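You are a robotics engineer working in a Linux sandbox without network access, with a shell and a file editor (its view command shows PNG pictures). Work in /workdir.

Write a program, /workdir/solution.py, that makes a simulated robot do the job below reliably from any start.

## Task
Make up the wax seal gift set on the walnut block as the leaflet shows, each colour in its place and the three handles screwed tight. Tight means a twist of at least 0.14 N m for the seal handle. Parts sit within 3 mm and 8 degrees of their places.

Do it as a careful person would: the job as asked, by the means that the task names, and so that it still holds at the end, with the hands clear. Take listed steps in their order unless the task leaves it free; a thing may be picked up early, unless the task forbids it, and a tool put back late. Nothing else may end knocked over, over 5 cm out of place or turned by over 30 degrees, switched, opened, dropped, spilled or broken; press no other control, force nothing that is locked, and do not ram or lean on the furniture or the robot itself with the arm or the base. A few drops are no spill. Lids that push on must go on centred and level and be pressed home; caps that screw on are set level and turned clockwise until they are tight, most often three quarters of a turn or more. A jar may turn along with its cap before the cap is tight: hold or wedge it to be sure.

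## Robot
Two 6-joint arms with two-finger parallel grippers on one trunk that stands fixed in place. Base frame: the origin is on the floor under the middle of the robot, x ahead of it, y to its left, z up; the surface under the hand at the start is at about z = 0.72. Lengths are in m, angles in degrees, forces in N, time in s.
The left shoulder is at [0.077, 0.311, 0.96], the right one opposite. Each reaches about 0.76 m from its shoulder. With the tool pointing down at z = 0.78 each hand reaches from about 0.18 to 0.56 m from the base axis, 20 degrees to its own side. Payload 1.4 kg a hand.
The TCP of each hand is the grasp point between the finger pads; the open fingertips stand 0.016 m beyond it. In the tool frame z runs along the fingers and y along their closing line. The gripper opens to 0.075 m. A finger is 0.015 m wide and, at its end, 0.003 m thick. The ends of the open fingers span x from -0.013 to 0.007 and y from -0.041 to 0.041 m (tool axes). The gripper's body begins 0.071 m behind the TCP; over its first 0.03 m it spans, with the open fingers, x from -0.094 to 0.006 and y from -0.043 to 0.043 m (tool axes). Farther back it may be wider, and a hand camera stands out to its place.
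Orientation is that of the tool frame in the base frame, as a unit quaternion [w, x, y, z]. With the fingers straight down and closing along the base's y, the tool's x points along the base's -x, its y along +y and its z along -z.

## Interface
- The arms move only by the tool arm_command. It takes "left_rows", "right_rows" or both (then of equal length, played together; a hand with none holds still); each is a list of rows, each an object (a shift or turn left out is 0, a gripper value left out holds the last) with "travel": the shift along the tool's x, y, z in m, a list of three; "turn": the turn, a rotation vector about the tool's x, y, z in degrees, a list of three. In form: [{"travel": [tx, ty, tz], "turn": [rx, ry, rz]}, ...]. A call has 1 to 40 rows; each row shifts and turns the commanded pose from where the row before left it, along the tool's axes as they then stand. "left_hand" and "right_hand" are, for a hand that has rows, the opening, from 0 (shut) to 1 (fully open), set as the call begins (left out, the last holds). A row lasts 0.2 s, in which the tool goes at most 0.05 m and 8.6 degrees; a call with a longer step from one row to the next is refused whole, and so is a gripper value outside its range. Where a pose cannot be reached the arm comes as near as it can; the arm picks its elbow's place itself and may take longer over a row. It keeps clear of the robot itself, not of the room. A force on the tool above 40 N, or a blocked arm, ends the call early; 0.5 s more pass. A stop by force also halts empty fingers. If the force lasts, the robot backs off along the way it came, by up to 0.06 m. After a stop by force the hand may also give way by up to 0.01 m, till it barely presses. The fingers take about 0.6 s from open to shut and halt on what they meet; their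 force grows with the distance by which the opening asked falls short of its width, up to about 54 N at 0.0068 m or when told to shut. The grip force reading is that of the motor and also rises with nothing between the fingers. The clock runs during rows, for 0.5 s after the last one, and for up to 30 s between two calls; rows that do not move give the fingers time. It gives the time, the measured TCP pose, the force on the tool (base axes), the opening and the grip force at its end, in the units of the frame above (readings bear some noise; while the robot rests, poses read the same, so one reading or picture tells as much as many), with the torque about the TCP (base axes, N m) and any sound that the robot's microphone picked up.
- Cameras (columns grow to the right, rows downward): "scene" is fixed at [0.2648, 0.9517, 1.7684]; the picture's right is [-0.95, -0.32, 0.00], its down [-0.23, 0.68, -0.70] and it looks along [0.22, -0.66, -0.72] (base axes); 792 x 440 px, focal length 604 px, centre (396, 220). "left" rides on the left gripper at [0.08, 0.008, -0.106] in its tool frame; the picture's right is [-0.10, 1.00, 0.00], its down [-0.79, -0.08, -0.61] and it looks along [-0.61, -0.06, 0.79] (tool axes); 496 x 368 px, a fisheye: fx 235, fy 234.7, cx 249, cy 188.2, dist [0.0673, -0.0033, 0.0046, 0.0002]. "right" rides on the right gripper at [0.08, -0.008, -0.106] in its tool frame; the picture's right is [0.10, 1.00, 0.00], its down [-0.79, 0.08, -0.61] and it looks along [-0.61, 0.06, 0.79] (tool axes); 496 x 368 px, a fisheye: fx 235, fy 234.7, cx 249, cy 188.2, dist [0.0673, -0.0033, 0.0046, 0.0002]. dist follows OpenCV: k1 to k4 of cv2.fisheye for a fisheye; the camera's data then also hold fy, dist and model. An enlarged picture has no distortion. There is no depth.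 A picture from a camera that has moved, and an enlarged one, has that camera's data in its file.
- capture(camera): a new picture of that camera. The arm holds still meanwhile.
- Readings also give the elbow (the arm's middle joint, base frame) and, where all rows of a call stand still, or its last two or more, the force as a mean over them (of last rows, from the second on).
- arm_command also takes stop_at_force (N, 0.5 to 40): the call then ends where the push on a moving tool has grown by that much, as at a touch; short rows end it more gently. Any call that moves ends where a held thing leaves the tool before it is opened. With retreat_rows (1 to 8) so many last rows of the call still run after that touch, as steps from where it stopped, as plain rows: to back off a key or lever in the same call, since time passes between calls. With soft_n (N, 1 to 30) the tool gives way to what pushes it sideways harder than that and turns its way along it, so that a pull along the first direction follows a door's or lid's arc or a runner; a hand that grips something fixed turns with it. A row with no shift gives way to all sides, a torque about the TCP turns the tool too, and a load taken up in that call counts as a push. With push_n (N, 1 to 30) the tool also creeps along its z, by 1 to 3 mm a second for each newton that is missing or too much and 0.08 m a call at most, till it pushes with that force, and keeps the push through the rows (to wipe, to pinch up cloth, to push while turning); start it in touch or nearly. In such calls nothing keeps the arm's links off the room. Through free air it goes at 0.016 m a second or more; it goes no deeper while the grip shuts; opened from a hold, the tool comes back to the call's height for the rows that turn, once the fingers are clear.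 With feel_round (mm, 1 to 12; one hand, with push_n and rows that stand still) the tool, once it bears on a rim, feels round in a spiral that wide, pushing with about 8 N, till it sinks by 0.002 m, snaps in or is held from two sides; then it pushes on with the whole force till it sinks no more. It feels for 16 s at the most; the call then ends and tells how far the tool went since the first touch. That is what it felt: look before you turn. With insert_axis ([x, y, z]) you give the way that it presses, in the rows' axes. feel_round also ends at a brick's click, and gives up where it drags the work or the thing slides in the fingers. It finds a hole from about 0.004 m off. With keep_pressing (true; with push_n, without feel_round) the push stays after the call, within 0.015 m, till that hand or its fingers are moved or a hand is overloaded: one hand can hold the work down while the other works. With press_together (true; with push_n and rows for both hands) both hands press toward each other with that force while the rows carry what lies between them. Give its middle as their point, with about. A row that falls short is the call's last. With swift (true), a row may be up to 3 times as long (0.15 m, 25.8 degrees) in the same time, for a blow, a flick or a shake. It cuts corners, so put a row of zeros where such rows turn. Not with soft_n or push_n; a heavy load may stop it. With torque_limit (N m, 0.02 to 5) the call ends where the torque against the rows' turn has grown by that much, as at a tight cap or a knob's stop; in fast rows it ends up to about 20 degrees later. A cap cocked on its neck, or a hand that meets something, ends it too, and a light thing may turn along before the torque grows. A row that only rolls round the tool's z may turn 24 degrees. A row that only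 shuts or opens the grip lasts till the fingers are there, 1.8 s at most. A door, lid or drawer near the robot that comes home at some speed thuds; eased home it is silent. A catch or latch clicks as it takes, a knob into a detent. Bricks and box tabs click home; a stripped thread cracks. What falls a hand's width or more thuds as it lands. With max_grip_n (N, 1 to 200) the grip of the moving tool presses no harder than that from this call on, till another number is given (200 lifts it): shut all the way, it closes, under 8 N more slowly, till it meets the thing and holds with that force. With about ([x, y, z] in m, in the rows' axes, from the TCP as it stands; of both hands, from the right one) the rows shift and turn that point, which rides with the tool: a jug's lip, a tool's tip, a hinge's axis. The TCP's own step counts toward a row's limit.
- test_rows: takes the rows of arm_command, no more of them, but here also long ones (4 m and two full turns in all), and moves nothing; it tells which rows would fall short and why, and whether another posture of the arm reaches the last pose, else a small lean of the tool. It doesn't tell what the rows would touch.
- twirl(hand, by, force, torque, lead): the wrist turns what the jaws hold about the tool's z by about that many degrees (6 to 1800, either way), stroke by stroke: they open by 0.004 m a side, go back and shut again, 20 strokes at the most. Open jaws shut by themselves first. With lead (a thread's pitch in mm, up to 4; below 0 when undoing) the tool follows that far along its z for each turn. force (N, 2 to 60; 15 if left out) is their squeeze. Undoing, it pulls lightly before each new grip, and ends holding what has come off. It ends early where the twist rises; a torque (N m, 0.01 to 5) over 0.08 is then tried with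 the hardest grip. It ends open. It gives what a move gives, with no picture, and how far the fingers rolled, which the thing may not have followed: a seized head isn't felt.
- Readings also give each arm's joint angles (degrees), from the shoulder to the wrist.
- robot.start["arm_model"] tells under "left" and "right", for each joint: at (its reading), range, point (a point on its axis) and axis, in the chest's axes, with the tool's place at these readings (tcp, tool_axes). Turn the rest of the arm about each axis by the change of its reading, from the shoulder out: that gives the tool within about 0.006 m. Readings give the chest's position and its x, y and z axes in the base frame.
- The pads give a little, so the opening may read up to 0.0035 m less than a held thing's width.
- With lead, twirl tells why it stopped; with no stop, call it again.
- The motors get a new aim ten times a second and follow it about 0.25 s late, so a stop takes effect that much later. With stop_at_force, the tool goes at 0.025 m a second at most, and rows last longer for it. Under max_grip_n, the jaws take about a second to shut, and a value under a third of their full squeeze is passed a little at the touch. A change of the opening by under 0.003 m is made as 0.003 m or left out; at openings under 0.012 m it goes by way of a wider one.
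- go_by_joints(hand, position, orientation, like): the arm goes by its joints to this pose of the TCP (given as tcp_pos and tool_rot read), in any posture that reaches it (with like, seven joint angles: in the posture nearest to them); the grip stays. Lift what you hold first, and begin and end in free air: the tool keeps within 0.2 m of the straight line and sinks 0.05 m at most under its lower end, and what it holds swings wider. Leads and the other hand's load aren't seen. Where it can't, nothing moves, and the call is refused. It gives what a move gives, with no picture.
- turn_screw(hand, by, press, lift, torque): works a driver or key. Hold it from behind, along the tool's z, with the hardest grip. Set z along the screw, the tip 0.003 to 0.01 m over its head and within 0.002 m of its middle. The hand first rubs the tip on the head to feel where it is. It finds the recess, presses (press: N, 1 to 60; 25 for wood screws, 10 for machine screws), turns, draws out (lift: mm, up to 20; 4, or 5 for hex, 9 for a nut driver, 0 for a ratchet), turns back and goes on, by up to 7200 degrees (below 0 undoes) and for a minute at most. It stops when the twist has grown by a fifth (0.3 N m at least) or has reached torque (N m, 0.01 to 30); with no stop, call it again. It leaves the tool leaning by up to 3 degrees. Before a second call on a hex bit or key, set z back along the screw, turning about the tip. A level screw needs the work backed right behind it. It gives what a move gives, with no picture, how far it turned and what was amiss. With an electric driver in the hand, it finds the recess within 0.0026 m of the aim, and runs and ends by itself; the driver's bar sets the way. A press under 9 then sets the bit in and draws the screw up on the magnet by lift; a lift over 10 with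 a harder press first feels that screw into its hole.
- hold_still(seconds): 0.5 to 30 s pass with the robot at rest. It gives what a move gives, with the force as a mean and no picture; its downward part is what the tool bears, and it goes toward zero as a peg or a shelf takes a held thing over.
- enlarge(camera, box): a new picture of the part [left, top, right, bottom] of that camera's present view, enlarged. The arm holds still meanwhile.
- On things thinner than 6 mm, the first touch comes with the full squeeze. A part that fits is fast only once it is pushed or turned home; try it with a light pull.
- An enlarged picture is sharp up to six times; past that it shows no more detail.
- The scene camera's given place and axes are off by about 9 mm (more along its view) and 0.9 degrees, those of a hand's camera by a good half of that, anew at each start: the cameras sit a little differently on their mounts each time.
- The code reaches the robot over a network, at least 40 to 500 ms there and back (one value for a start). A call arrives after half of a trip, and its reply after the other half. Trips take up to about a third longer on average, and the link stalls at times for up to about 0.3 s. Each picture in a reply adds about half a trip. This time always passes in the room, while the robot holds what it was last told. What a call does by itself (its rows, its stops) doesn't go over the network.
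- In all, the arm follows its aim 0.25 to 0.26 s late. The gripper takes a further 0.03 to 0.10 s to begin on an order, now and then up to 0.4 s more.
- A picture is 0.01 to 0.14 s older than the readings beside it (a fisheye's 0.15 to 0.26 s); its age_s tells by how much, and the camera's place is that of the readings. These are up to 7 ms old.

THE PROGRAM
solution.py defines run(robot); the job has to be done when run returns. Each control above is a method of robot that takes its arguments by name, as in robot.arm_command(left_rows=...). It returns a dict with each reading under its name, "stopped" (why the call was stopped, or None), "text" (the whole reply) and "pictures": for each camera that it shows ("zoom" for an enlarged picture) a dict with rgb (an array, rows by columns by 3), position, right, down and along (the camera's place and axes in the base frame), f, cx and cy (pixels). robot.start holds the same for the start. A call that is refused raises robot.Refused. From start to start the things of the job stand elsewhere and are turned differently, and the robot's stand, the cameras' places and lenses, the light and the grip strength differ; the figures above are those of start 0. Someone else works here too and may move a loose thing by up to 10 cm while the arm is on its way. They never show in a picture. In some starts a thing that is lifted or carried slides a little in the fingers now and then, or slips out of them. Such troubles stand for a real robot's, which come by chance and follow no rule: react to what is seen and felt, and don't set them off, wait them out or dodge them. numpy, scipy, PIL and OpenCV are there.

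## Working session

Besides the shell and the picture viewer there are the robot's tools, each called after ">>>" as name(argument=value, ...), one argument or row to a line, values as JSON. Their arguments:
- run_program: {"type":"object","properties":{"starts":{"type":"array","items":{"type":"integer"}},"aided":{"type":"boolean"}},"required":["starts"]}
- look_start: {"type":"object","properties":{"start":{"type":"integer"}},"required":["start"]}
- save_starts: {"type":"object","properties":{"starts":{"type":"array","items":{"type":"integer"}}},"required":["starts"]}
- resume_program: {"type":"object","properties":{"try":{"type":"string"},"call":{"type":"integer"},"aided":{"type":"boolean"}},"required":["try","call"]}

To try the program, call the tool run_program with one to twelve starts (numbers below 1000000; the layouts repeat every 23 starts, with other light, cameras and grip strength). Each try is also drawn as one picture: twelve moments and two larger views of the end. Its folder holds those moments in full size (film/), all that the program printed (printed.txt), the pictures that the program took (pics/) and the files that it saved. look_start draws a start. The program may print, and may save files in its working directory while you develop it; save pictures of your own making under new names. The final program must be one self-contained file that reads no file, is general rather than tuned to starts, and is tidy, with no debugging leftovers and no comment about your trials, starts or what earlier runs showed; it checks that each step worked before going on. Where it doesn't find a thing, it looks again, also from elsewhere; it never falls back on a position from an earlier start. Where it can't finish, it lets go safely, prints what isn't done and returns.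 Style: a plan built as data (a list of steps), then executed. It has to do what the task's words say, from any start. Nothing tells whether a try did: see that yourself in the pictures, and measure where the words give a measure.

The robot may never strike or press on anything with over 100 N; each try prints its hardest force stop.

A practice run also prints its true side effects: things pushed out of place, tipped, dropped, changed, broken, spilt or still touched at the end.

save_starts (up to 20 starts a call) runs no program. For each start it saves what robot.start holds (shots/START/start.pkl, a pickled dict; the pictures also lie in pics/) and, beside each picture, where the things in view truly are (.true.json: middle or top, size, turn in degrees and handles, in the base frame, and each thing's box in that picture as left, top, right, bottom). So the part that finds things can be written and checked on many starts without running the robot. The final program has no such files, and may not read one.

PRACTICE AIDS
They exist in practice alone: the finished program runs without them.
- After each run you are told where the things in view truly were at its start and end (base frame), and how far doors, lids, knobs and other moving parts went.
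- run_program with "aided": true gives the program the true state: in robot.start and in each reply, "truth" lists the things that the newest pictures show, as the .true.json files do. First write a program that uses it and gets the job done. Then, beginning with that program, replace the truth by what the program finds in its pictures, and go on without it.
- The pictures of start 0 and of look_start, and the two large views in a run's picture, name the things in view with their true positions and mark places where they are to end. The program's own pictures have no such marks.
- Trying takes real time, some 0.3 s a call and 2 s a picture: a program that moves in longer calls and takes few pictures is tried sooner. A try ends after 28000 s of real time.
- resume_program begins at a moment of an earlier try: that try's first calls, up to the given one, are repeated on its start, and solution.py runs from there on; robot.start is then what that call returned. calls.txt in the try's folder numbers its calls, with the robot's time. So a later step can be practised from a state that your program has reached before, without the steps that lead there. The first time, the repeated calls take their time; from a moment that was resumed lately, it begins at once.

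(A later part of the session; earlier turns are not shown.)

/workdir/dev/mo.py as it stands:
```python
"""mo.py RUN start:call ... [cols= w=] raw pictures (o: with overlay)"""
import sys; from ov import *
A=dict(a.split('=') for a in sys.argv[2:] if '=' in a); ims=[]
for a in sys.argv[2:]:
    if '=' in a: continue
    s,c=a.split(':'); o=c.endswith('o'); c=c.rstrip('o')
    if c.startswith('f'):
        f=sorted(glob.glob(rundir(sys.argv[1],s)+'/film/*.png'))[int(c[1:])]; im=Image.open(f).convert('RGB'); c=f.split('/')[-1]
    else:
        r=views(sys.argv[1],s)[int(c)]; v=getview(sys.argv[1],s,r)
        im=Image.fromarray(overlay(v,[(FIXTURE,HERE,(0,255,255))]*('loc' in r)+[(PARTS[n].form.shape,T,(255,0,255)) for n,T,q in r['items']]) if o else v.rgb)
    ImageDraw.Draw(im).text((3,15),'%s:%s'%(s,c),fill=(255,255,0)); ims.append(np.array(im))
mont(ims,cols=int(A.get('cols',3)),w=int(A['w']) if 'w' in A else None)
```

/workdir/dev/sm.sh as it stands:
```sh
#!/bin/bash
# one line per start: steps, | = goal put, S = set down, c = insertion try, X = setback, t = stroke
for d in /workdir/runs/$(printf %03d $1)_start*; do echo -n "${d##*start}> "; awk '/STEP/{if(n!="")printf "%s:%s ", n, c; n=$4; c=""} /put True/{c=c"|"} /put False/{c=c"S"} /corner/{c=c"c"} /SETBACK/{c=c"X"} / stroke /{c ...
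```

>>> run_program(
  starts=[93,94,101,104,105,106,108,111,112,113],
  aided=true,
)

```text
start 93: the program ran to its end; ended at 1770 s after 911 calls; force stops 0; side effects: none; picture: runs/039_start93/film.png
truly, at the start (base frame, m): square seal die middle [0.631, -0.363, 0.732], turned 136.0 degrees; hexagonal seal die middle [0.61, -0.279, 0.741], turned 50.0 degrees; triangular seal die middle [0.489, -0.151, 0.741], turned 179.0 degrees; sealing wax stick middle [0.498, 0.31, 0.736], turned -87.0 degrees; sealing wax stick middle [0.562, 0.378, 0.736], turned -173.0 degrees; sealing wax stick middle [0.442, 0.223, 0.736], turned -170.0 degrees; sealing wax stick middle [0.378, 0.399, 0.727], turned -4.0 degrees; tea light middle [0.546, 0.237, 0.737], turned 45.0 degrees; seal handle middle [0.389, -0.137, 0.738], turned 148.0 degrees; seal handle middle [0.377, -0.281, 0.734], turned -155.0 degrees; seal handle middle [0.499, -0.348, 0.738], turned -130.0 degrees; folded blue t-shirt middle [0.29, -0.747, 0.751], turned -89.0 degrees; round stamp middle [0.46, -0.67, 0.736], turned -90.0 degrees; folded blue t-shirt middle [0.294, -0.754, 0.73], turned -91.0 degrees; embossing roller carrier plate middle [0.66, 0.815, 0.865], slid to 0.0 (shut 0.0, open 0.25)
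truly, at the end (base frame, m): square seal die middle [0.553, -0.014, 0.753], turned 177.0 degrees; hexagonal seal die middle [0.553, -0.074, 0.753], turned 85.0 degrees; triangular seal die middle [0.482, -0.018, 0.753], turned 148.0 degrees; sealing wax stick middle [0.517, 0.132, 0.748], turned -90.0 degrees; sealing wax stick middle [0.516, 0.101, 0.748], turned -90.0 degrees; sealing wax stick middle [0.517, 0.071, 0.748], turned -90.0 degrees; sealing wax stick middle [0.518, 0.042, 0.748], turned -90.0 degrees; tea light middle [0.482, -0.072, 0.749], turned 6.0 degrees; seal handle middle [0.553, -0.014, 0.795], turned -137.0 degrees; seal handle middle [0.552, -0.074, 0.795], turned -120.0 degrees; seal handle middle [0.484, -0.014, 0.795], turned -96.0 degrees; round stamp middle [0.46, -0.67, 0.736], turned -90.0 degrees; folded blue t-shirt middle [0.29, -0.747, 0.751], turned -89.0 degrees; folded blue t-shirt middle [0.294, -0.754, 0.73], turned -91.0 degrees
truly, parts that move: embossing roller carrier plate slides from 0 (shut) to 250 (open) mm: 0 at the start, 0 to 0 on the way, 0 at the end
Setback on the way to the yellow handle tight on the triangular die: the yellow handle does not go in

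start 94: the program ran to its end; ended at 1748 s after 955 calls; force stops 0; side effects: none; picture: runs/039_start94/film.png
truly, at the start (base frame, m): square seal die middle [0.562, -0.317, 0.732], turned 47.0 degrees; hexagonal seal die middle [0.378, 0.039, 0.732], turned 120.0 degrees; triangular seal die middle [0.404, -0.108, 0.741], turned -34.0 degrees; sealing wax stick middle [0.571, 0.436, 0.736], turned -179.0 degrees; sealing wax stick middle [0.522, 0.311, 0.736], turned -4.0 degrees; sealing wax stick middle [0.633, 0.368, 0.736], turned 178.0 degrees; sealing wax stick middle [0.595, 0.267, 0.736], turned 59.0 degrees; tea light middle [0.453, 0.321, 0.737], turned 14.0 degrees; seal handle middle [0.662, -0.19, 0.735], turned 126.0 degrees; seal handle middle [0.648, -0.296, 0.738], turned -75.0 degrees; seal handle middle [0.441, -0.217, 0.741], turned -113.0 degrees; walnut gift block middle [0.515, 0.075, 0.738], turned -90.0 degrees; seal set kit board middle [0.515, 0.075, 0.732], turned -90.0 degrees
truly, at the end (base frame, m): square seal die middle [0.552, 0.035, 0.753], turned 87.0 degrees; hexagonal seal die middle [0.552, -0.025, 0.753], turned 25.0 degrees; triangular seal die middle [0.489, 0.035, 0.753], turned -92.0 degrees; sealing wax stick middle [0.516, 0.179, 0.748], turned 90.0 degrees; sealing wax stick middle [0.517, 0.149, 0.748], turned -90.0 degrees; sealing wax stick middle [0.517, 0.119, 0.748], turned 90.0 degrees; sealing wax stick middle [0.517, 0.09, 0.748], turned 90.0 degrees; tea light middle [0.481, -0.024, 0.749], turned -133.0 degrees; seal handle middle [0.552, 0.035, 0.795], turned 137.0 degrees; seal handle middle [0.552, -0.025, 0.795], turned -102.0 degrees; seal handle middle [0.484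, 0.035, 0.795], turned -79.0 degrees; round stamp middle [0.46, -0.62, 0.736], turned -90.0 degrees; folded blue t-shirt middle [0.29, -0.697, 0.751], turned -89.0 degrees; folded blue t-shirt middle [0.294, -0.704, 0.73], turned -91.0 degrees
Setback on the way to the blue stick in slot 3: the fingers have missed the blue stick

start 101: the program ran to its end; ended at 1930 s after 1027 calls; force stops 0; side effects: none; picture: runs/039_start101/film.png
truly, at the start (base frame, m): square seal die middle [0.613, -0.263, 0.741], turned 133.0 degrees; hexagonal seal die middle [0.428, -0.148, 0.741], turned -24.0 degrees; triangular seal die middle [0.371, 0.122, 0.732], turned 66.0 degrees; sealing wax stick middle [0.53, 0.33, 0.736], turned -92.0 degrees; sealing wax stick middle [0.382, 0.199, 0.734], turned 32.0 degrees; sealing wax stick middle [0.375, 0.401, 0.726], turned 40.0 degrees; sealing wax stick middle [0.467, 0.392, 0.736], turned 145.0 degrees; tea light middle [0.56, 0.375, 0.737], turned -84.0 degrees; seal handle middle [0.503, -0.245, 0.743], turned -175.0 degrees; seal handle middle [0.488, -0.156, 0.741], turned -23.0 degrees; seal handle middle [0.737, -0.053, 0.732], turned 7.0 degrees; round stamp middle [0.46, -0.67, 0.736], turned -90.0 degrees; folded blue t-shirt middle [0.29, -0.747, 0.751], turned -89.0 degrees; folded blue t-shirt middle [0.294, -0.754, 0.73], turned -91.0 degrees; walnut gift block middle [0.515, 0.025, 0.738], turned -90.0 degrees; seal set kit board middle [0.515, 0.025, 0.732], turned -90.0 degrees
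truly, at the end (base frame, m): square seal die middle [0.553, -0.015, 0.753], turned 87.0 degrees; hexagonal seal die middle [0.553, -0.075, 0.753], turned -95.0 degrees; triangular seal die middle [0.482, -0.02, 0.753], turned 148.0 degrees; sealing wax stick middle [0.518, 0.129, 0.748], turned -90.0 degrees; sealing wax stick middle [0.517, 0.099, 0.748], turned 90.0 degrees; sealing wax stick middle [0.518, 0.07, 0.748], turned -90.0 degrees; sealing wax stick middle [0.516, 0.04, 0.748], turned 90.0 degrees; tea light middle [0.48, -0.073, 0.749], turned -128.0 degrees; seal handle middle [0.553, -0.015, 0.795], turned -107.0 degrees; seal handle middle [0.553, -0.075, 0.795], turned -6.0 degrees; seal handle middle [0.485, -0.015, 0.795], turned 151.0 degrees; folded blue t-shirt middle [0.29, -0.747, 0.751], turned -89.0 degrees; round stamp middle [0.46, -0.67, 0.736], turned -90.0 degrees; folded blue t-shirt middle [0.294, -0.754, 0.73], turned -91.0 degrees
Setback on the way to the teal handle tight on the square die: the teal handle does not go in

start 104: the program ran to its end; ended at 1631 s after 730 calls; force stops 0; side effects: none; picture: runs/039_start104/film.png
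truly, at the start (base frame, m): square seal die middle [0.368, -0.011, 0.732], turned 105.0 degrees; hexagonal seal die middle [0.48, -0.206, 0.741], turned 106.0 degrees; triangular seal die middle [0.39, -0.306, 0.732], turned -17.0 degrees; sealing wax stick middle [0.432, 0.284, 0.736], turned -173.0 degrees; sealing wax stick middle [0.555, 0.347, 0.736], turned 179.0 degrees; sealing wax stick middle [0.429, 0.438, 0.736], turned -149.0 degrees; sealing wax stick middle [0.587, 0.429, 0.736], turned 94.0 degrees; tea light middle [0.402, 0.169, 0.737], turned -120.0 degrees; seal handle middle [0.526, -0.257, 0.743], turned -150.0 degrees; seal handle middle [0.514, -0.394, 0.732], turned -64.0 degrees; seal handle middle [0.473, -0.094, 0.741], turned -114.0 degrees; walnut gift block middle [0.515, 0.075, 0.738], turned -90.0 degrees; folded blue t-shirt middle [0.29, -0.697, 0.751], turned -89.0 degrees; seal set kit board middle [0.515, 0.075, 0.732], turned -90.0 degrees; round stamp middle [0.46, -0.62, 0.736], turned -90.0 degrees; folded blue t-shirt middle [0.294, -0.704, 0.73], turned -91.0 degrees
truly, at the end (base frame, m): square seal die middle [0.352, 0.28, 0.732], turned 169.0 degrees; hexagonal seal die middle [0.552, -0.025, 0.753], turned 90.0 degrees; triangular seal die middle [0.482, 0.031, 0.753], turned 150.0 degrees; sealing wax stick middle [0.515, 0.179, 0.748], turned -90.0 degrees; sealing wax stick middle [0.516, 0.149, 0.748], turned 90.0 degrees; sealing wax stick middle [0.517, 0.119, 0.748], turned -90.0 degrees; sealing wax stick middle [0.517, 0.09, 0.748], turned 90.0 degrees; tea light middle [0.479, -0.024, 0.749], turned -180.0 degrees; seal handle middle [0.526, -0.255, 0.743], turned 138.0 degrees; seal handle middle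 [0.514, -0.394, 0.732], turned -64.0 degrees; seal handle middle [0.473, -0.095, 0.741], turned -114.0 degrees; walnut gift block middle [0.516, 0.075, 0.738], turned -90.0 degrees; seal set kit board middle [0.515, 0.075, 0.732], turned -90.0 degrees
Setback on the way to the square die in the square pocket: the fingers have missed the square die
Setback on the way to the square die in the square pocket: the square die is not seen the same way twice
Setback on the way to the square die in the square pocket: the square die is not seen the same way twice
Setback on the way to the square die in the square pocket: the square die is not seen the same way twice
Setback on the way to the square die in the square pocket: the square die is not seen the same way twice
Setback on the way to the square die in the square pocket: the square die is not seen the same way twice
Setback on the way to the square die in the square pocket: the square die is not seen the same way twice
Setback on the way to the square die in the square pocket: the square die is not seen the same way twice
Setback on the way to the square die in the square pocket: the square die is not seen the same way twice
Setback on the way to the square die in the square pocket: the square die is not seen the same way twice
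Setback on the way to the square die in the square pocket: the square die is not seen the same way twice
Setback on the way to the square die in the square pocket: the square die is not seen the same way twice
Setback on the way to the teal handle tight on the square die: the square die is not in its pocket
Setback on the way to the teal handle tight on the square die: the square die is not in its pocket
dev limit on setbacks

start 105: the program ran to its end; ended at 1836 s after 956 calls; force stops 0; side effects: none; picture: runs/039_start105/film.png
truly, at the start (base frame, m): square seal die middle [0.396, -0.363, 0.737], turned -138.0 degrees; hexagonal seal die middle [0.501, -0.297, 0.741], turned -133.0 degrees; triangular seal die middle [0.499, -0.241, 0.741], turned -157.0 degrees; sealing wax stick middle [0.385, 0.301, 0.735], turned -77.0 degrees; sealing wax stick middle [0.398, 0.261, 0.736], turned -94.0 degrees; sealing wax stick middle [0.557, 0.219, 0.736], turned 28.0 degrees; sealing wax stick middle [0.449, 0.414, 0.726], turned -103.0 degrees; tea light middle [0.612, 0.336, 0.737], turned 18.0 degrees; seal handle middle [0.698, -0.218, 0.732], turned -68.0 degrees; seal handle middle [0.479, -0.367, 0.732], turned -104.0 degrees; seal handle middle [0.439, -0.139, 0.741], turned 137.0 degrees; walnut gift block middle [0.515, 0.025, 0.738], turned -90.0 degrees; seal set kit board middle [0.515, 0.025, 0.732], turned -90.0 degrees
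truly, at the end (base frame, m): square seal die middle [0.552, -0.014, 0.753], turned -3.0 degrees; hexagonal seal die middle [0.552, -0.074, 0.753], turned -155.0 degrees; triangular seal die middle [0.489, -0.014, 0.753], turned -92.0 degrees; sealing wax stick middle [0.516, 0.13, 0.748], turned -90.0 degrees; sealing wax stick middle [0.515, 0.101, 0.748], turned -90.0 degrees; sealing wax stick middle [0.516, 0.071, 0.748], turned 90.0 degrees; sealing wax stick middle [0.517, 0.041, 0.748], turned -90.0 degrees; tea light middle [0.48, -0.072, 0.749], turned -42.0 degrees; seal handle middle [0.552, -0.014, 0.795], turned -61.0 degrees; seal handle middle [0.552, -0.074, 0.795], turned -62.0 degrees; seal handle middle [0.484, -0.014, 0.795], turned -134.0 degrees; round stamp middle [0.46, -0.67, 0.736], turned -90.0 degrees; folded blue t-shirt middle [0.29, -0.747, 0.751], turned -89.0 degrees; folded blue t-shirt middle [0.294, -0.754, 0.73], turned -91.0 degrees

start 106: the program ran to its end; ended at 1758 s after 987 calls; force stops 0; side effects: none; picture: runs/039_start106/film.png
truly, at the start (base frame, m): square seal die middle [0.437, -0.214, 0.739], turned 137.0 degrees; hexagonal seal die middle [0.665, -0.154, 0.741], turned 123.0 degrees; triangular seal die middle [0.561, -0.265, 0.732], turned -177.0 degrees; sealing wax stick middle [0.426, 0.439, 0.734], turned -84.0 degrees; sealing wax stick middle [0.629, 0.486, 0.736], turned -50.0 degrees; sealing wax stick middle [0.51, 0.509, 0.727], turned 93.0 degrees; sealing wax stick middle [0.459, 0.302, 0.736], turned -173.0 degrees; tea light middle [0.591, 0.29, 0.737], turned 105.0 degrees; seal handle middle [0.46, -0.043, 0.741], turned -87.0 degrees; seal handle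 middle [0.438, 0.033, 0.736], turned 113.0 degrees; seal handle middle [0.662, -0.08, 0.741], turned -36.0 degrees; folded blue t-shirt middle [0.34, -0.647, 0.751], turned -89.0 degrees; folded blue t-shirt middle [0.344, -0.654, 0.73], turned -91.0 degrees; walnut gift block middle [0.565, 0.125, 0.738], turned -90.0 degrees; seal set kit board middle [0.565, 0.125, 0.732], turned -90.0 degrees; round stamp middle [0.51, -0.57, 0.736], turned -90.0 degrees
truly, at the end (base frame, m): square seal die middle [0.603, 0.084, 0.753], turned 177.0 degrees; hexagonal seal die middle [0.603, 0.024, 0.753], turned 145.0 degrees; triangular seal die middle [0.54, 0.084, 0.753], turned -92.0 degrees; sealing wax stick middle [0.566, 0.229, 0.748], turned -90.0 degrees; sealing wax stick middle [0.568, 0.199, 0.748], turned -90.0 degrees; sealing wax stick middle [0.568, 0.169, 0.748], turned 90.0 degrees; sealing wax stick middle [0.567, 0.138, 0.748], turned -90.0 degrees; tea light middle [0.532, 0.026, 0.749], turned 95.0 degrees; seal handle middle [0.603, 0.084, 0.795], turned -170.0 degrees; seal handle middle [0.603, 0.024, 0.795], turned 139.0 degrees; seal handle middle [0.535, 0.084, 0.795], turned -62.0 degrees; folded blue t-shirt middle [0.34, -0.647, 0.751], turned -89.0 degrees; folded blue t-shirt middle [0.344, -0.654, 0.73], turned -91.0 degrees; round stamp middle [0.51, -0.57, 0.736], turned -90.0 degrees

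start 108: the program ran to its end; ended at 2449 s after 1158 calls; force stops 0; side effects: none; picture: runs/039_start108/film.png
truly, at the start (base frame, m): square seal die middle [0.669, 0.001, 0.741], turned 178.0 degrees; hexagonal seal die middle [0.483, -0.119, 0.741], turned 158.0 degrees; triangular seal die middle [0.454, 0.09, 0.741], turned 171.0 degrees; sealing wax stick middle [0.562, 0.358, 0.736], turned 88.0 degrees; sealing wax stick middle [0.679, 0.336, 0.736], turned 12.0 degrees; sealing wax stick middle [0.634, 0.428, 0.736], turned -94.0 degrees; sealing wax stick middle [0.423, 0.22, 0.726], turned 13.0 degrees; tea light middle [0.542, 0.255, 0.737], turned 90.0 degrees; seal handle middle [0.418, -0.24, 0.732], turned -174.0 degrees; seal handle middle [0.508, -0.248, 0.741], turned 170.0 degrees; seal handle middle [0.473, -0.297, 0.739], turned -17.0 degrees; walnut gift block middle [0.565, 0.075, 0.738], turned -90.0 degrees; seal set kit board middle [0.565, 0.075, 0.732], turned -90.0 degrees
truly, at the end (base frame, m): square seal die middle [0.602, 0.035, 0.753], turned 177.0 degrees; hexagonal seal die middle [0.602, -0.025, 0.753], turned -155.0 degrees; triangular seal die middle [0.539, 0.035, 0.753], turned -92.0 degrees; sealing wax stick middle [0.567, 0.18, 0.748], turned 90.0 degrees; sealing wax stick middle [0.692, 0.338, 0.726], turned 0.0 degrees; sealing wax stick middle [0.567, 0.12, 0.748], turned -91.0 degrees; sealing wax stick middle [0.567, 0.09, 0.748], turned 90.0 degrees; tea light middle [0.531, -0.023, 0.749], turned 31.0 degrees; seal handle middle [0.602, 0.035, 0.795], turned 149.0 degrees; seal handle middle [0.602, -0.025, 0.795], turned -113.0 degrees; seal handle middle [0.534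, 0.035, 0.795], turned -159.0 degrees; folded blue t-shirt middle [0.34, -0.697, 0.751], turned -89.0 degrees; folded blue t-shirt middle [0.344, -0.704, 0.73], turned -91.0 degrees; round stamp middle [0.51, -0.62, 0.736], turned -90.0 degrees
Setback on the way to the green stick in slot 2: the fingers have missed the green stick
Setback on the way to the green stick in slot 2: there is no way to grip the green stick
Setback on the way to the green stick in slot 2: there is no way to grip the green stick
Setback on the way to the green stick in slot 2: there is no way to grip the green stick
Setback on the way to the green stick in slot 2: there is no way to grip the green stick
Setback on the way to the green stick in slot 2: there is no way to grip the green stick
Setback on the way to the green stick in slot 2: the fingers have missed the green stick
Setback on the way to the green stick in slot 2: there is no way to grip the green stick
Setback on the way to the green stick in slot 2: there is no way to grip the green stick
Setback on the way to the green stick in slot 2: there is no way to grip the green stick
Setback on the way to the green stick in slot 2: there is no way to grip the green stick
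Setback on the way to the green stick in slot 2: there is no way to grip the green stick
Not done: the green stick in slot 2

start 111: the program ran to its end; ended at 1876 s after 1021 calls; force stops 0; side effects: none; picture: runs/039_start111/film.png
truly, at the start (base frame, m): square seal die middle [0.429, -0.091, 0.732], turned -104.0 degrees; hexagonal seal die middle [0.683, -0.186, 0.741], turned -75.0 degrees; triangular seal die middle [0.477, -0.23, 0.741], turned -89.0 degrees; sealing wax stick middle [0.605, 0.468, 0.733], turned 164.0 degrees; sealing wax stick middle [0.551, 0.271, 0.736], turned 77.0 degrees; sealing wax stick middle [0.548, 0.457, 0.735], turned 174.0 degrees; sealing wax stick middle [0.572, 0.333, 0.736], turned 88.0 degrees; tea light middle [0.637, 0.275, 0.737], turned 20.0 degrees; seal handle middle [0.577, -0.123, 0.745], turned -141.0 degrees; seal handle middle [0.392, 0.048, 0.732], turned 22.0 degrees; seal handle middle [0.488, -0.303, 0.736], turned -51.0 degrees; folded blue t-shirt middle [0.34, -0.697, 0.751], turned -89.0 degrees; folded blue t-shirt middle [0.344, -0.704, 0.73], turned -91.0 degrees; round stamp middle [0.51, -0.62, 0.736], turned -90.0 degrees
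truly, at the end (base frame, m): square seal die middle [0.603, 0.035, 0.753], turned -93.0 degrees; hexagonal seal die middle [0.603, -0.025, 0.753], turned -34.0 degrees; triangular seal die middle [0.54, 0.035, 0.753], turned -92.0 degrees; sealing wax stick middle [0.568, 0.18, 0.748], turned 90.0 degrees; sealing wax stick middle [0.568, 0.15, 0.748], turned 90.0 degrees; sealing wax stick middle [0.568, 0.12, 0.748], turned 90.0 degrees; sealing wax stick middle [0.568, 0.09, 0.748], turned 90.0 degrees; tea light middle [0.532, -0.023, 0.749], turned -31.0 degrees; seal handle middle [0.603, 0.035, 0.795], turned -106.0 degrees; seal handle middle [0.603, -0.025, 0.795], turned -169.0 degrees; seal handle middle [0.535, 0.035, 0.795], turned 120.0 degrees; folded blue t-shirt middle [0.34, -0.697, 0.751], turned -89.0 degrees; folded blue t-shirt middle [0.344, -0.704, 0.73], turned -91.0 degrees; round stamp middle [0.51, -0.62, 0.736], turned -90.0 degrees
truly, parts that move: embossing roller carrier plate slides from 0 (shut) to 250 (open) mm: 0 at the start, 0 to 0 on the way, 0 at the end

start 112: the program ran to its end; ended at 1680 s after 860 calls; force stops 0; side effects: none; picture: runs/039_start112/film.png
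truly, at the start (base frame, m): square seal die middle [0.379, -0.369, 0.732], turned 26.0 degrees; hexagonal seal die middle [0.386, -0.127, 0.738], turned 125.0 degrees; triangular seal die middle [0.525, -0.136, 0.741], turned 180.0 degrees; sealing wax stick middle [0.599, 0.271, 0.736], turned -126.0 degrees; sealing wax stick middle [0.401, 0.157, 0.736], turned -9.0 degrees; sealing wax stick middle [0.399, 0.327, 0.736], turned 70.0 degrees; sealing wax stick middle [0.485, 0.269, 0.736], turned 87.0 degrees; tea light middle [0.398, 0.414, 0.728], turned -69.0 degrees; seal handle middle [0.645, -0.144, 0.738], turned -24.0 degrees; seal handle middle [0.365, -0.282, 0.732], turned 172.0 degrees; seal handle middle [0.602, -0.224, 0.741], turned 24.0 degrees; walnut gift block middle [0.515, 0.025, 0.738], turned -90.0 degrees; seal set kit board middle [0.515, 0.025, 0.732], turned -90.0 degrees
truly, at the end (base frame, m): square seal die middle [0.553, -0.014, 0.753], turned -3.0 degrees; hexagonal seal die middle [0.552, -0.074, 0.753], turned -95.0 degrees; triangular seal die middle [0.489, -0.014, 0.753], turned -92.0 degrees; sealing wax stick middle [0.516, 0.131, 0.748], turned -91.0 degrees; sealing wax stick middle [0.516, 0.101, 0.748], turned 90.0 degrees; sealing wax stick middle [0.516, 0.071, 0.748], turned 90.0 degrees; sealing wax stick middle [0.517, 0.041, 0.748], turned 90.0 degrees; tea light middle [0.48, -0.071, 0.749], turned -98.0 degrees; seal handle middle [0.553, -0.014, 0.795], turned -155.0 degrees; seal handle middle [0.552, -0.074, 0.795], turned 116.0 degrees; seal handle middle [0.484, -0.014, 0.795], turned -150.0 degrees; round stamp middle [0.46, -0.67, 0.736], turned -90.0 degrees; folded blue t-shirt middle [0.29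, -0.747, 0.751], turned -89.0 degrees; folded blue t-shirt middle [0.294, -0.754, 0.73], turned -91.0 degrees

start 113: the program ran to its end; ended at 1936 s after 905 calls; force stops 1, the hardest at 40 N; side effects: none; picture: runs/039_start113/film.png
truly, at the start (base frame, m): square seal die middle [0.379, -0.146, 0.736], turned -85.0 degrees; hexagonal seal die middle [0.645, -0.264, 0.738], turned -84.0 degrees; triangular seal die middle [0.509, -0.373, 0.741], turned 92.0 degrees; sealing wax stick middle [0.377, 0.215, 0.734], turned 123.0 degrees; sealing wax stick middle [0.418, 0.313, 0.727], turned 89.0 degrees; sealing wax stick middle [0.549, 0.169, 0.736], turned 7.0 degrees; sealing wax stick middle [0.384, -0.054, 0.734], turned -25.0 degrees; tea light middle [0.38, 0.026, 0.733], turned -3.0 degrees; seal handle middle [0.336, -0.343, 0.732], turned -10.0 degrees; seal handle middle [0.531, -0.251, 0.744], turned -119.0 degrees; seal handle middle [0.632, -0.118, 0.743], turned -54.0 degrees; walnut gift block middle [0.515, -0.075, 0.738], turned -90.0 degrees; seal set kit board middle [0.515, -0.075, 0.732], turned -90.0 degrees; folded blue t-shirt middle [0.29, -0.847, 0.751], turned -89.0 degrees; round stamp middle [0.46, -0.77, 0.736], turned -90.0 degrees; folded blue t-shirt middle [0.294, -0.854, 0.73], turned -91.0 degrees
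truly, at the end (base frame, m): square seal die middle [0.552, -0.114, 0.753], turned 87.0 degrees; hexagonal seal die middle [0.552, -0.174, 0.753], turned 85.0 degrees; triangular seal die middle [0.481, -0.118, 0.753], turned 150.0 degrees; sealing wax stick middle [0.515, 0.031, 0.748], turned 90.0 degrees; sealing wax stick middle [0.517, 0.001, 0.748], turned 90.0 degrees; sealing wax stick middle [0.516, -0.029, 0.748], turned 90.0 degrees; sealing wax stick middle [0.516, -0.06, 0.748], turned 90.0 degrees; tea light middle [0.479, -0.172, 0.749], turned 95.0 degrees; seal handle middle [0.552, -0.114, 0.795], turned -142.0 degrees; seal handle middle [0.552, -0.174, 0.795], turned -153.0 degrees; seal handle middle [0.635, -0.117, 0.74], turned -63.0 degrees; round stamp middle [0.46, -0.77, 0.736], turned -90.0 degrees; folded blue t-shirt middle [0.29, -0.847, 0.751], turned -89.0 degrees
truly, parts that move: embossing roller carrier plate slides from 0 (shut) to 250 (open) mm: 0 at the start, 0 to 0 on the way, 0 at the end
Setback on the way to the square die in the square pocket: the right arm was stopped: stopped in row 12 (right hand): the force on the tool passed its limit at 40 N (the readings are from after the stop); the commanded pose is now the measured one
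Setback on the way to the teal handle tight on the square die: the teal handle has slipped
Setback on the way to the yellow handle tight on the triangular die: there is no way to grip the yellow handle
Setback on the way to the yellow handle tight on the triangular die: there is no way to grip the yellow handle
Setback on the way to the yellow handle tight on the triangular die: there is no way to grip the yellow handle
Setback on the way to the yellow handle tight on the triangular die: there is no way to grip the yellow handle
Setback on the way to the yellow handle tight on the triangular die: there is no way to grip the yellow handle
Setback on the way to the yellow handle tight on the triangular die: there is no way to grip the yellow handle
Setback on the way to the yellow handle tight on the triangular die: there is no way to grip the yellow handle
Setback on the way to the yellow handle tight on the triangular die: there is no way to grip the yellow handle
Setback on the way to the yellow handle tight on the triangular die: there is no way to grip the yellow handle
Setback on the way to the yellow handle tight on the triangular die: there is no way to grip the yellow handle
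Setback on the way to the yellow handle tight on the triangular die: there is no way to grip the yellow handle
Setback on the way to the yellow handle tight on the triangular die: there is no way to grip the yellow handle
Not done: the yellow handle tight on the triangular die
```

```bash
cd /workdir/dev; ./sm.sh 39; f=../runs/039_start104/trace.txt; n=$(grep -n "STEP 8" $f | head -1 | cut -d: -f1); sed -n "$n,$((n+75))p" $f | grep -v "anchor" | cut -c1-200
```

```text
101> 2:|c 3:|c 4:S|c 5:|c 7:|c 8:|c 9:|c 10:|c 12:S 13:|XS 13:|ccT 14:S|cT 15:|cT [1027 1930 END cpu 157 rss 324]
104> 2:|cccc 3:|c 4:|c 5:|cc 7:|c 8:SX 8:X 8:X 8:X 8:X 8:X 8:X 8:X 8:X 8:X 8:X 8:X 9:|c 10:|c 13:X 13:X 13:X [730 1631 END cpu 254 rss 346]
105> 2:|c 3:|c 4:|c 5:S|c 7:|c 8:|c 9:|c 10:|c 13:S|cT 14:S|cT 15:S|cT [956 1836 END cpu 156 rss 353]
106> 2:|c 3:|c 4:|c 5:|c 7:|c 8:S|c 9:|cccc 10:|c 13:|ccT 14:S|cT 15:S|cT [987 1758 END cpu 122 rss 332]
108> 2:|c 3:X 3:X 3:X 3:X 3:X 3:X 3:X 3:X 3:X 3:X 3:X 3:X 4:|ccc 5:S|c 7:|c 8:|c 9:|ccc 10:|c 13:|ccT 14:|cT 15:|ccccT [1158 2449 END cpu 163 rss 350]
111> 2:|c 3:|c 4:|c 5:|c 7:|c 8:|c 9:S|cccc 10:|c 13:S|cT 14:S|cT 15:|cT [1021 1876 END cpu 131 rss 298]
112> 2:|c 3:|c 4:|c 5:|c 7:|c 8:|c 9:|c 10:|c 13:S|cT 14:|cT 15:|cT [860 1680 END cpu 108 rss 305]
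113> 2:|c 3:|c 4:|c 5:|c 7:|c 8:|XS 8:|c 9:S|c 10:|c 13:|X 13:|cT 14:|cT 15:X 15:X 15:X 15:X 15:X 15:X 15:X 15:X 15:X 15:X 15:X 15:X [905 1936 END cpu 210 rss 332]
93> 2:|c 3:|c 4:|c 5:|c 7:|c 8:|c 9:|c 10:|c 13:|cT 14:|cT 15:|ccccccXS 15:|cccT [911 1770 END cpu 107 rss 326]
94> 2:|cc 3:|c 4:X 4:SS|cccc 5:|c 7:|c 8:|c 9:|c 10:|c 13:S|cT 14:|cT 15:|cT [955 1748 END cpu 122 rss 325]
237  476 STEP 8 the square die in the square pocket cpu 60
240  481    board q0.59 [-0.  0.  0.] [ 1.  -0.  -0.6]
240  481    see square di 0.36 [-147  -89  -15] t91
247  498    board q0.71 [ 0.1 -0.2 -0.2] [ 4.1  0.6 -0.1]
247  498    see triangula 0.75 [-127 -385  -15] t2 TRUE[ 2  4 -1] t0
250  504    board q0.60 [ 0.1 -0.1 -0.1] [0.8 0.1 0.4]
250  504    see teal hand 0.65 [  11 -330   -5] t95 TRUE[0 0 0] t93; hexagonal 0.68 [ -34 -281   -7] t0 TRUE[-1  0  0] t0
254  512    board q0.52 [-0.3 -0.  -0.1] [ 0.4 -1.9  0.2]
254  512    see yellow ha 0.85 [ -42 -169   -7] t83 TRUE[ 0 -1  0] t83
260  528    loc q0.42 shown0.43 [-0.4 -0.5 -0.2] [-2.6  1.8 -0.5]
260  528    see 
263  535    board q0.96 [-0.3 -0.1  0. ] [ 0.3 -0.5 -0. ]
263  535    see 
266  540    board q0.87 [-0.3 -0.6 -0.1] [-0.1 -0.2  1. ]
266  540    see 
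270  547    loc q0.50 shown0.61 [ 0.  -0.1  0.2] [ 0.9 -0.1  1.9]
270  547    see 
275  558    loc q0.57 shown0.52 [-0.5 -0.1 -0.1] [-1.4  0.5 -0.1]
275  558    see yellow ha 0.77 [ -43 -169   -6] t83; square di 0.60 [-147  -85  -16] t89
278  566    board q0.67 [ 0.2 -0.6 -0.1] [-0.6  1.2  0.1]
278  566    see pink hand 0.79 [   0 -469  -16] t83; teal hand 0.73 [  11 -330   -4] t93; triangula 0.42 [-130 -386  -12] t13; hexagonal 0.57 [ -35 -280   -7] t1; yellow ha 0.39 [ -42 -169   -6] t82
281  576    board q0.72 [ 0.2 -0.4  0. ] [1.  0.6 2.1]
281  576    see pink hand 0.72 [  -1 -469  -16] t84; teal hand 0.73 [  10 -331   -3] t96
284  581    loc q0.56 shown0.60 [-0.2 -0.2  0. ] [-0.5  0.1  0.8]
284  581    see yellow ha 0.85 [ -42 -169   -7] t85 TRUE[ 0 -1  0] t83
287  589    board q0.73 [-0.   0.1  0. ] [-0.4 -0.  -0.6]
287  589    see square di 0.40 [-147  -82  -16] t90 TRUE[ 0 -4  0] t90
287  589  take left  cost 1.9 w8 open17 lean30 roll-0 skew0 room18
292  607    loc q0.45 shown0.34 [ 0.3  0.2 -0.2] [-0.1  2.  -0.9]
292  607    see square di 0.71 [-138  -83  -16] t90 TRUE[-9 -3  0] t90; yellow ha 0.73 [ -42 -170   -7] t84 TRUE[0 0 0] t83
292  607  take left  cost 1.6 w16 open28 lean0 roll-0 skew0 room23
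295  618    board q0.62 [ 0.   0.  -0.1] [ 0.1  2.2 -0.5]
295  618    see square di 0.58 [-147  -85  -16] t90 TRUE[ 0 -1  0] t90
295  618  take left  cost -1.4 w16 open28 lean0 roll0 skew0 room23
301  630   shut w15.4 g35.6 F [0.3, -0.2, 2.8]
303  633   lag [-1.2  0.3 -3.8]
304  633    fit square die q0.75 at [-135.5  -81.2   26.7] t89.4 moved [-0.4  0.3  0.7] [ 0.5 -1.   1.5] TRUE[ 2  0 -3] t90
304  633  put False [-165.   210.   -15.5] r[ 76.6  64.3 -76.6]
307  641    fit square die q0.73 at [-163.8  210.2   25.2] t89.9 moved [-0.1 -0.1  0.1] [-0.1  0.   0.2] TRUE[ 1 -1  1] t91
312  649   pressed [0.8 1.  3.9] [ 0.   0.2 -0.3] F [-0.1, 0.2, 11.2] M [-0.06, 0.08, 0.0] w15.4
318  658    board q0.74 [-0.  -0.3  0.1] [2.4 0.  0.9]
318  658    see square di 0.65 [-164  198  -15] t91 TRUE[-1  0 -1] t90
318  658  take left  cost 1.5 w8 open17 lean41 roll-3 skew0 room21
321  667    board q0.77 [-0.  -0.1  0.2] [ 1.6 -0.1  0.3]
321  667    see square di 0.33 [-165  199  -15] t99
321  667  take left  cost -0.4 w8 open17 lean29 roll1 skew0 room22
324  677   ! left F [ 0.7 -0.8 -1.2] stopped in row 6 (left hand): the force on the tool changed by as much as was asked; the commanded pose now lies on the row's line, as far along as the tool got st
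327  682   shut w0.0 g24.9 F [0.5, -0.4, 0.0]
327  682 SETBACK the fingers have missed the square die
327  682 RECOVER 
330  686 STEP 8 the square die in the square pocket cpu 93
333  694    board q0.76 [ 0.  -0.2 -0.1] [2.3 0.  0.7]
333  694    see square di 0.69 [-162  206  -15] t91 TRUE[-1 -1 -1] t90
333  694  take left  cost 4.7 w8 open17 lean41 roll-3 skew0 room20
336  706    board q0.77 [-0.1 -0.1  0.2] [ 1.3 -0.1  0.3]
336  706    see square di 0.34 [-162  207  -15] t100
339  716    board q0.76 [ 0.1 -0.2 -0.2] [2.2 0.  0.7]
339  716    see square di 0.64 [-162  206  -15] t92 TRUE[-1 -1 -1] t90
339  716  take left  cost 1.8 w8 open17 lean32 roll3 skew0 room19
```

```bash
cd /workdir/dev; f=../runs/039_start104/trace.txt; awk '$1>=339 && $1<=400' $f | grep -v "anchor\|board" | cut -c1-200; OMP_NUM_THREADS=1 python3 mo.py 39 104:240o 104:260o 104:287o 104:318o 104:321o 104:336o cols=3 w=500
```

```text
339  716    see square di 0.64 [-162  206  -15] t92 TRUE[-1 -1 -1] t90
339  716  take left  cost 1.8 w8 open17 lean32 roll3 skew0 room19
342  725    see square di 0.73 [-160  215  -16] t90 TRUE[ -3 -10   0] t90
342  725  take left  cost 4.2 w8 open17 lean40 roll0 skew0 room36
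345  734    see square di 0.31 [-163  206  -15] t90
348  743    see square di 0.68 [-162  205  -15] t91 TRUE[-1  0 -1] t90
348  743  take left  cost 1.6 w8 open17 lean31 roll3 skew0 room20
351  752    see square di 0.74 [-160  215  -16] t90 TRUE[ -3 -10   0] t90
351  752  take left  cost 0.9 w8 open17 lean10 roll0 skew0 room39
354  759    see square di 0.46 [-162  206  -16] t91 TRUE[-1 -1  0] t90
354  759  take left  cost 1.6 w8 open17 lean31 roll0 skew0 room21
357  766    see square di 0.78 [-161  215  -16] t90 TRUE[ -2 -10   0] t90
357  766  take left  cost 0.9 w8 open17 lean10 roll-0 skew0 room39
360  773    see square di 0.45 [-162  206  -16] t91 TRUE[-1 -1  0] t90
360  773 SETBACK the square die is not seen the same way twice
360  773 RECOVER 
363  780 STEP 8 the square die in the square pocket cpu 109
366  787    see square di 0.55 [-162  205  -15] t91 TRUE[-1  0 -1] t90
366  787  take left  cost 1.6 w8 open17 lean31 roll3 skew0 room20
369  798    see square di 0.73 [-160  215  -16] t90 TRUE[ -3 -10   0] t90
369  798  take left  cost 0.9 w8 open17 lean10 roll1 skew0 room39
372  805    see square di 0.47 [-162  206  -16] t91 TRUE[-1 -1  0] t90
372  805  take left  cost 1.6 w8 open17 lean31 roll0 skew0 room21
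375  812    see square di 0.79 [-161  215  -16] t90 TRUE[ -2 -10   0] t90
375  812  take left  cost 0.9 w8 open17 lean10 roll-0 skew0 room39
379  820    see square di 0.45 [-163  206  -16] t91 TRUE[ 0 -1  0] t90
379  820  take left  cost 1.6 w8 open17 lean31 roll-0 skew0 room21
383  829    see square di 0.78 [-161  215  -16] t90 TRUE[ -2 -10   0] t90
383  829  take left  cost 0.9 w8 open17 lean10 roll-0 skew0 room39
387  837    see square di 0.44 [-162  205  -16] t90 TRUE[-1  0  0] t90
387  837  take left  cost 1.6 w8 open17 lean30 roll0 skew0 room21
390  844    see square di 0.79 [-161  215  -16] t90 TRUE[ -2 -10   0] t90
390  844 SETBACK the square die is not seen the same way twice
390  844 RECOVER 
393  851 STEP 8 the square die in the square pocket cpu 123
396  858    see square di 0.65 [-162  206  -15] t91 TRUE[-1 -1 -1] t90
396  858  take left  cost 1.6 w8 open17 lean31 roll3 skew0 room20
399  870    see square di 0.77 [-160  215  -16] t90 TRUE[ -3 -10   0] t90
399  870  take left  cost 0.9 w8 open17 lean10 roll-0 skew0 room39
```

View /tmp/m.png

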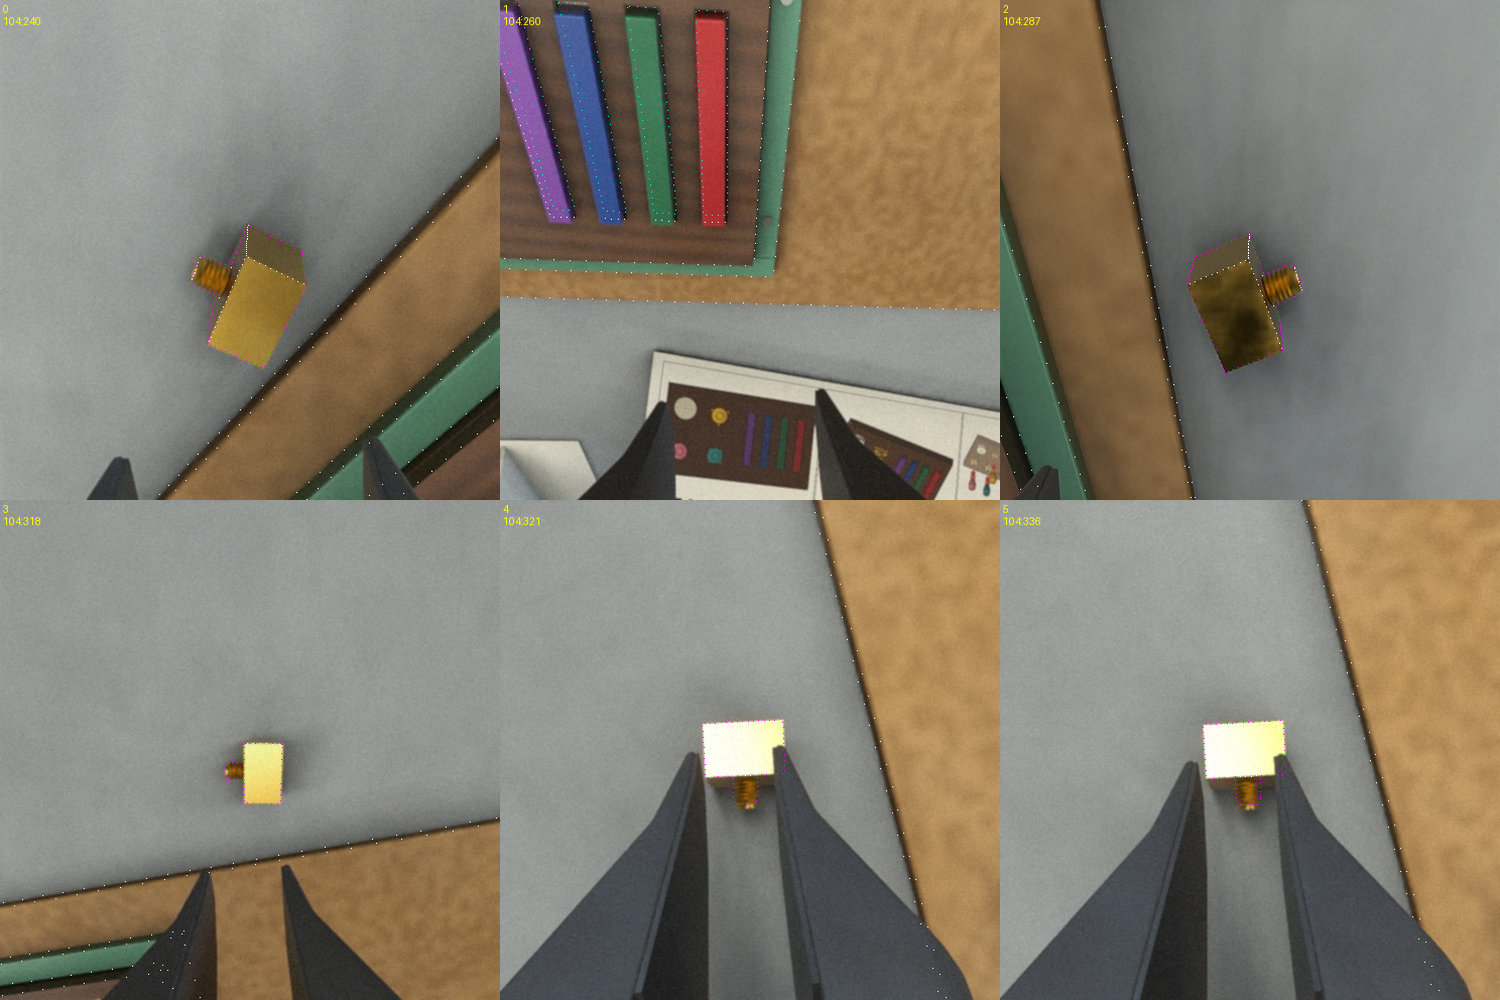

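```bash
cd /workdir/dev; OMP_NUM_THREADS=1 python3 mo.py 39 104:292o 104:342o 104:351o 104:354o 104:357o 104:357 cols=3 w=560
```

```text
(no output)
```

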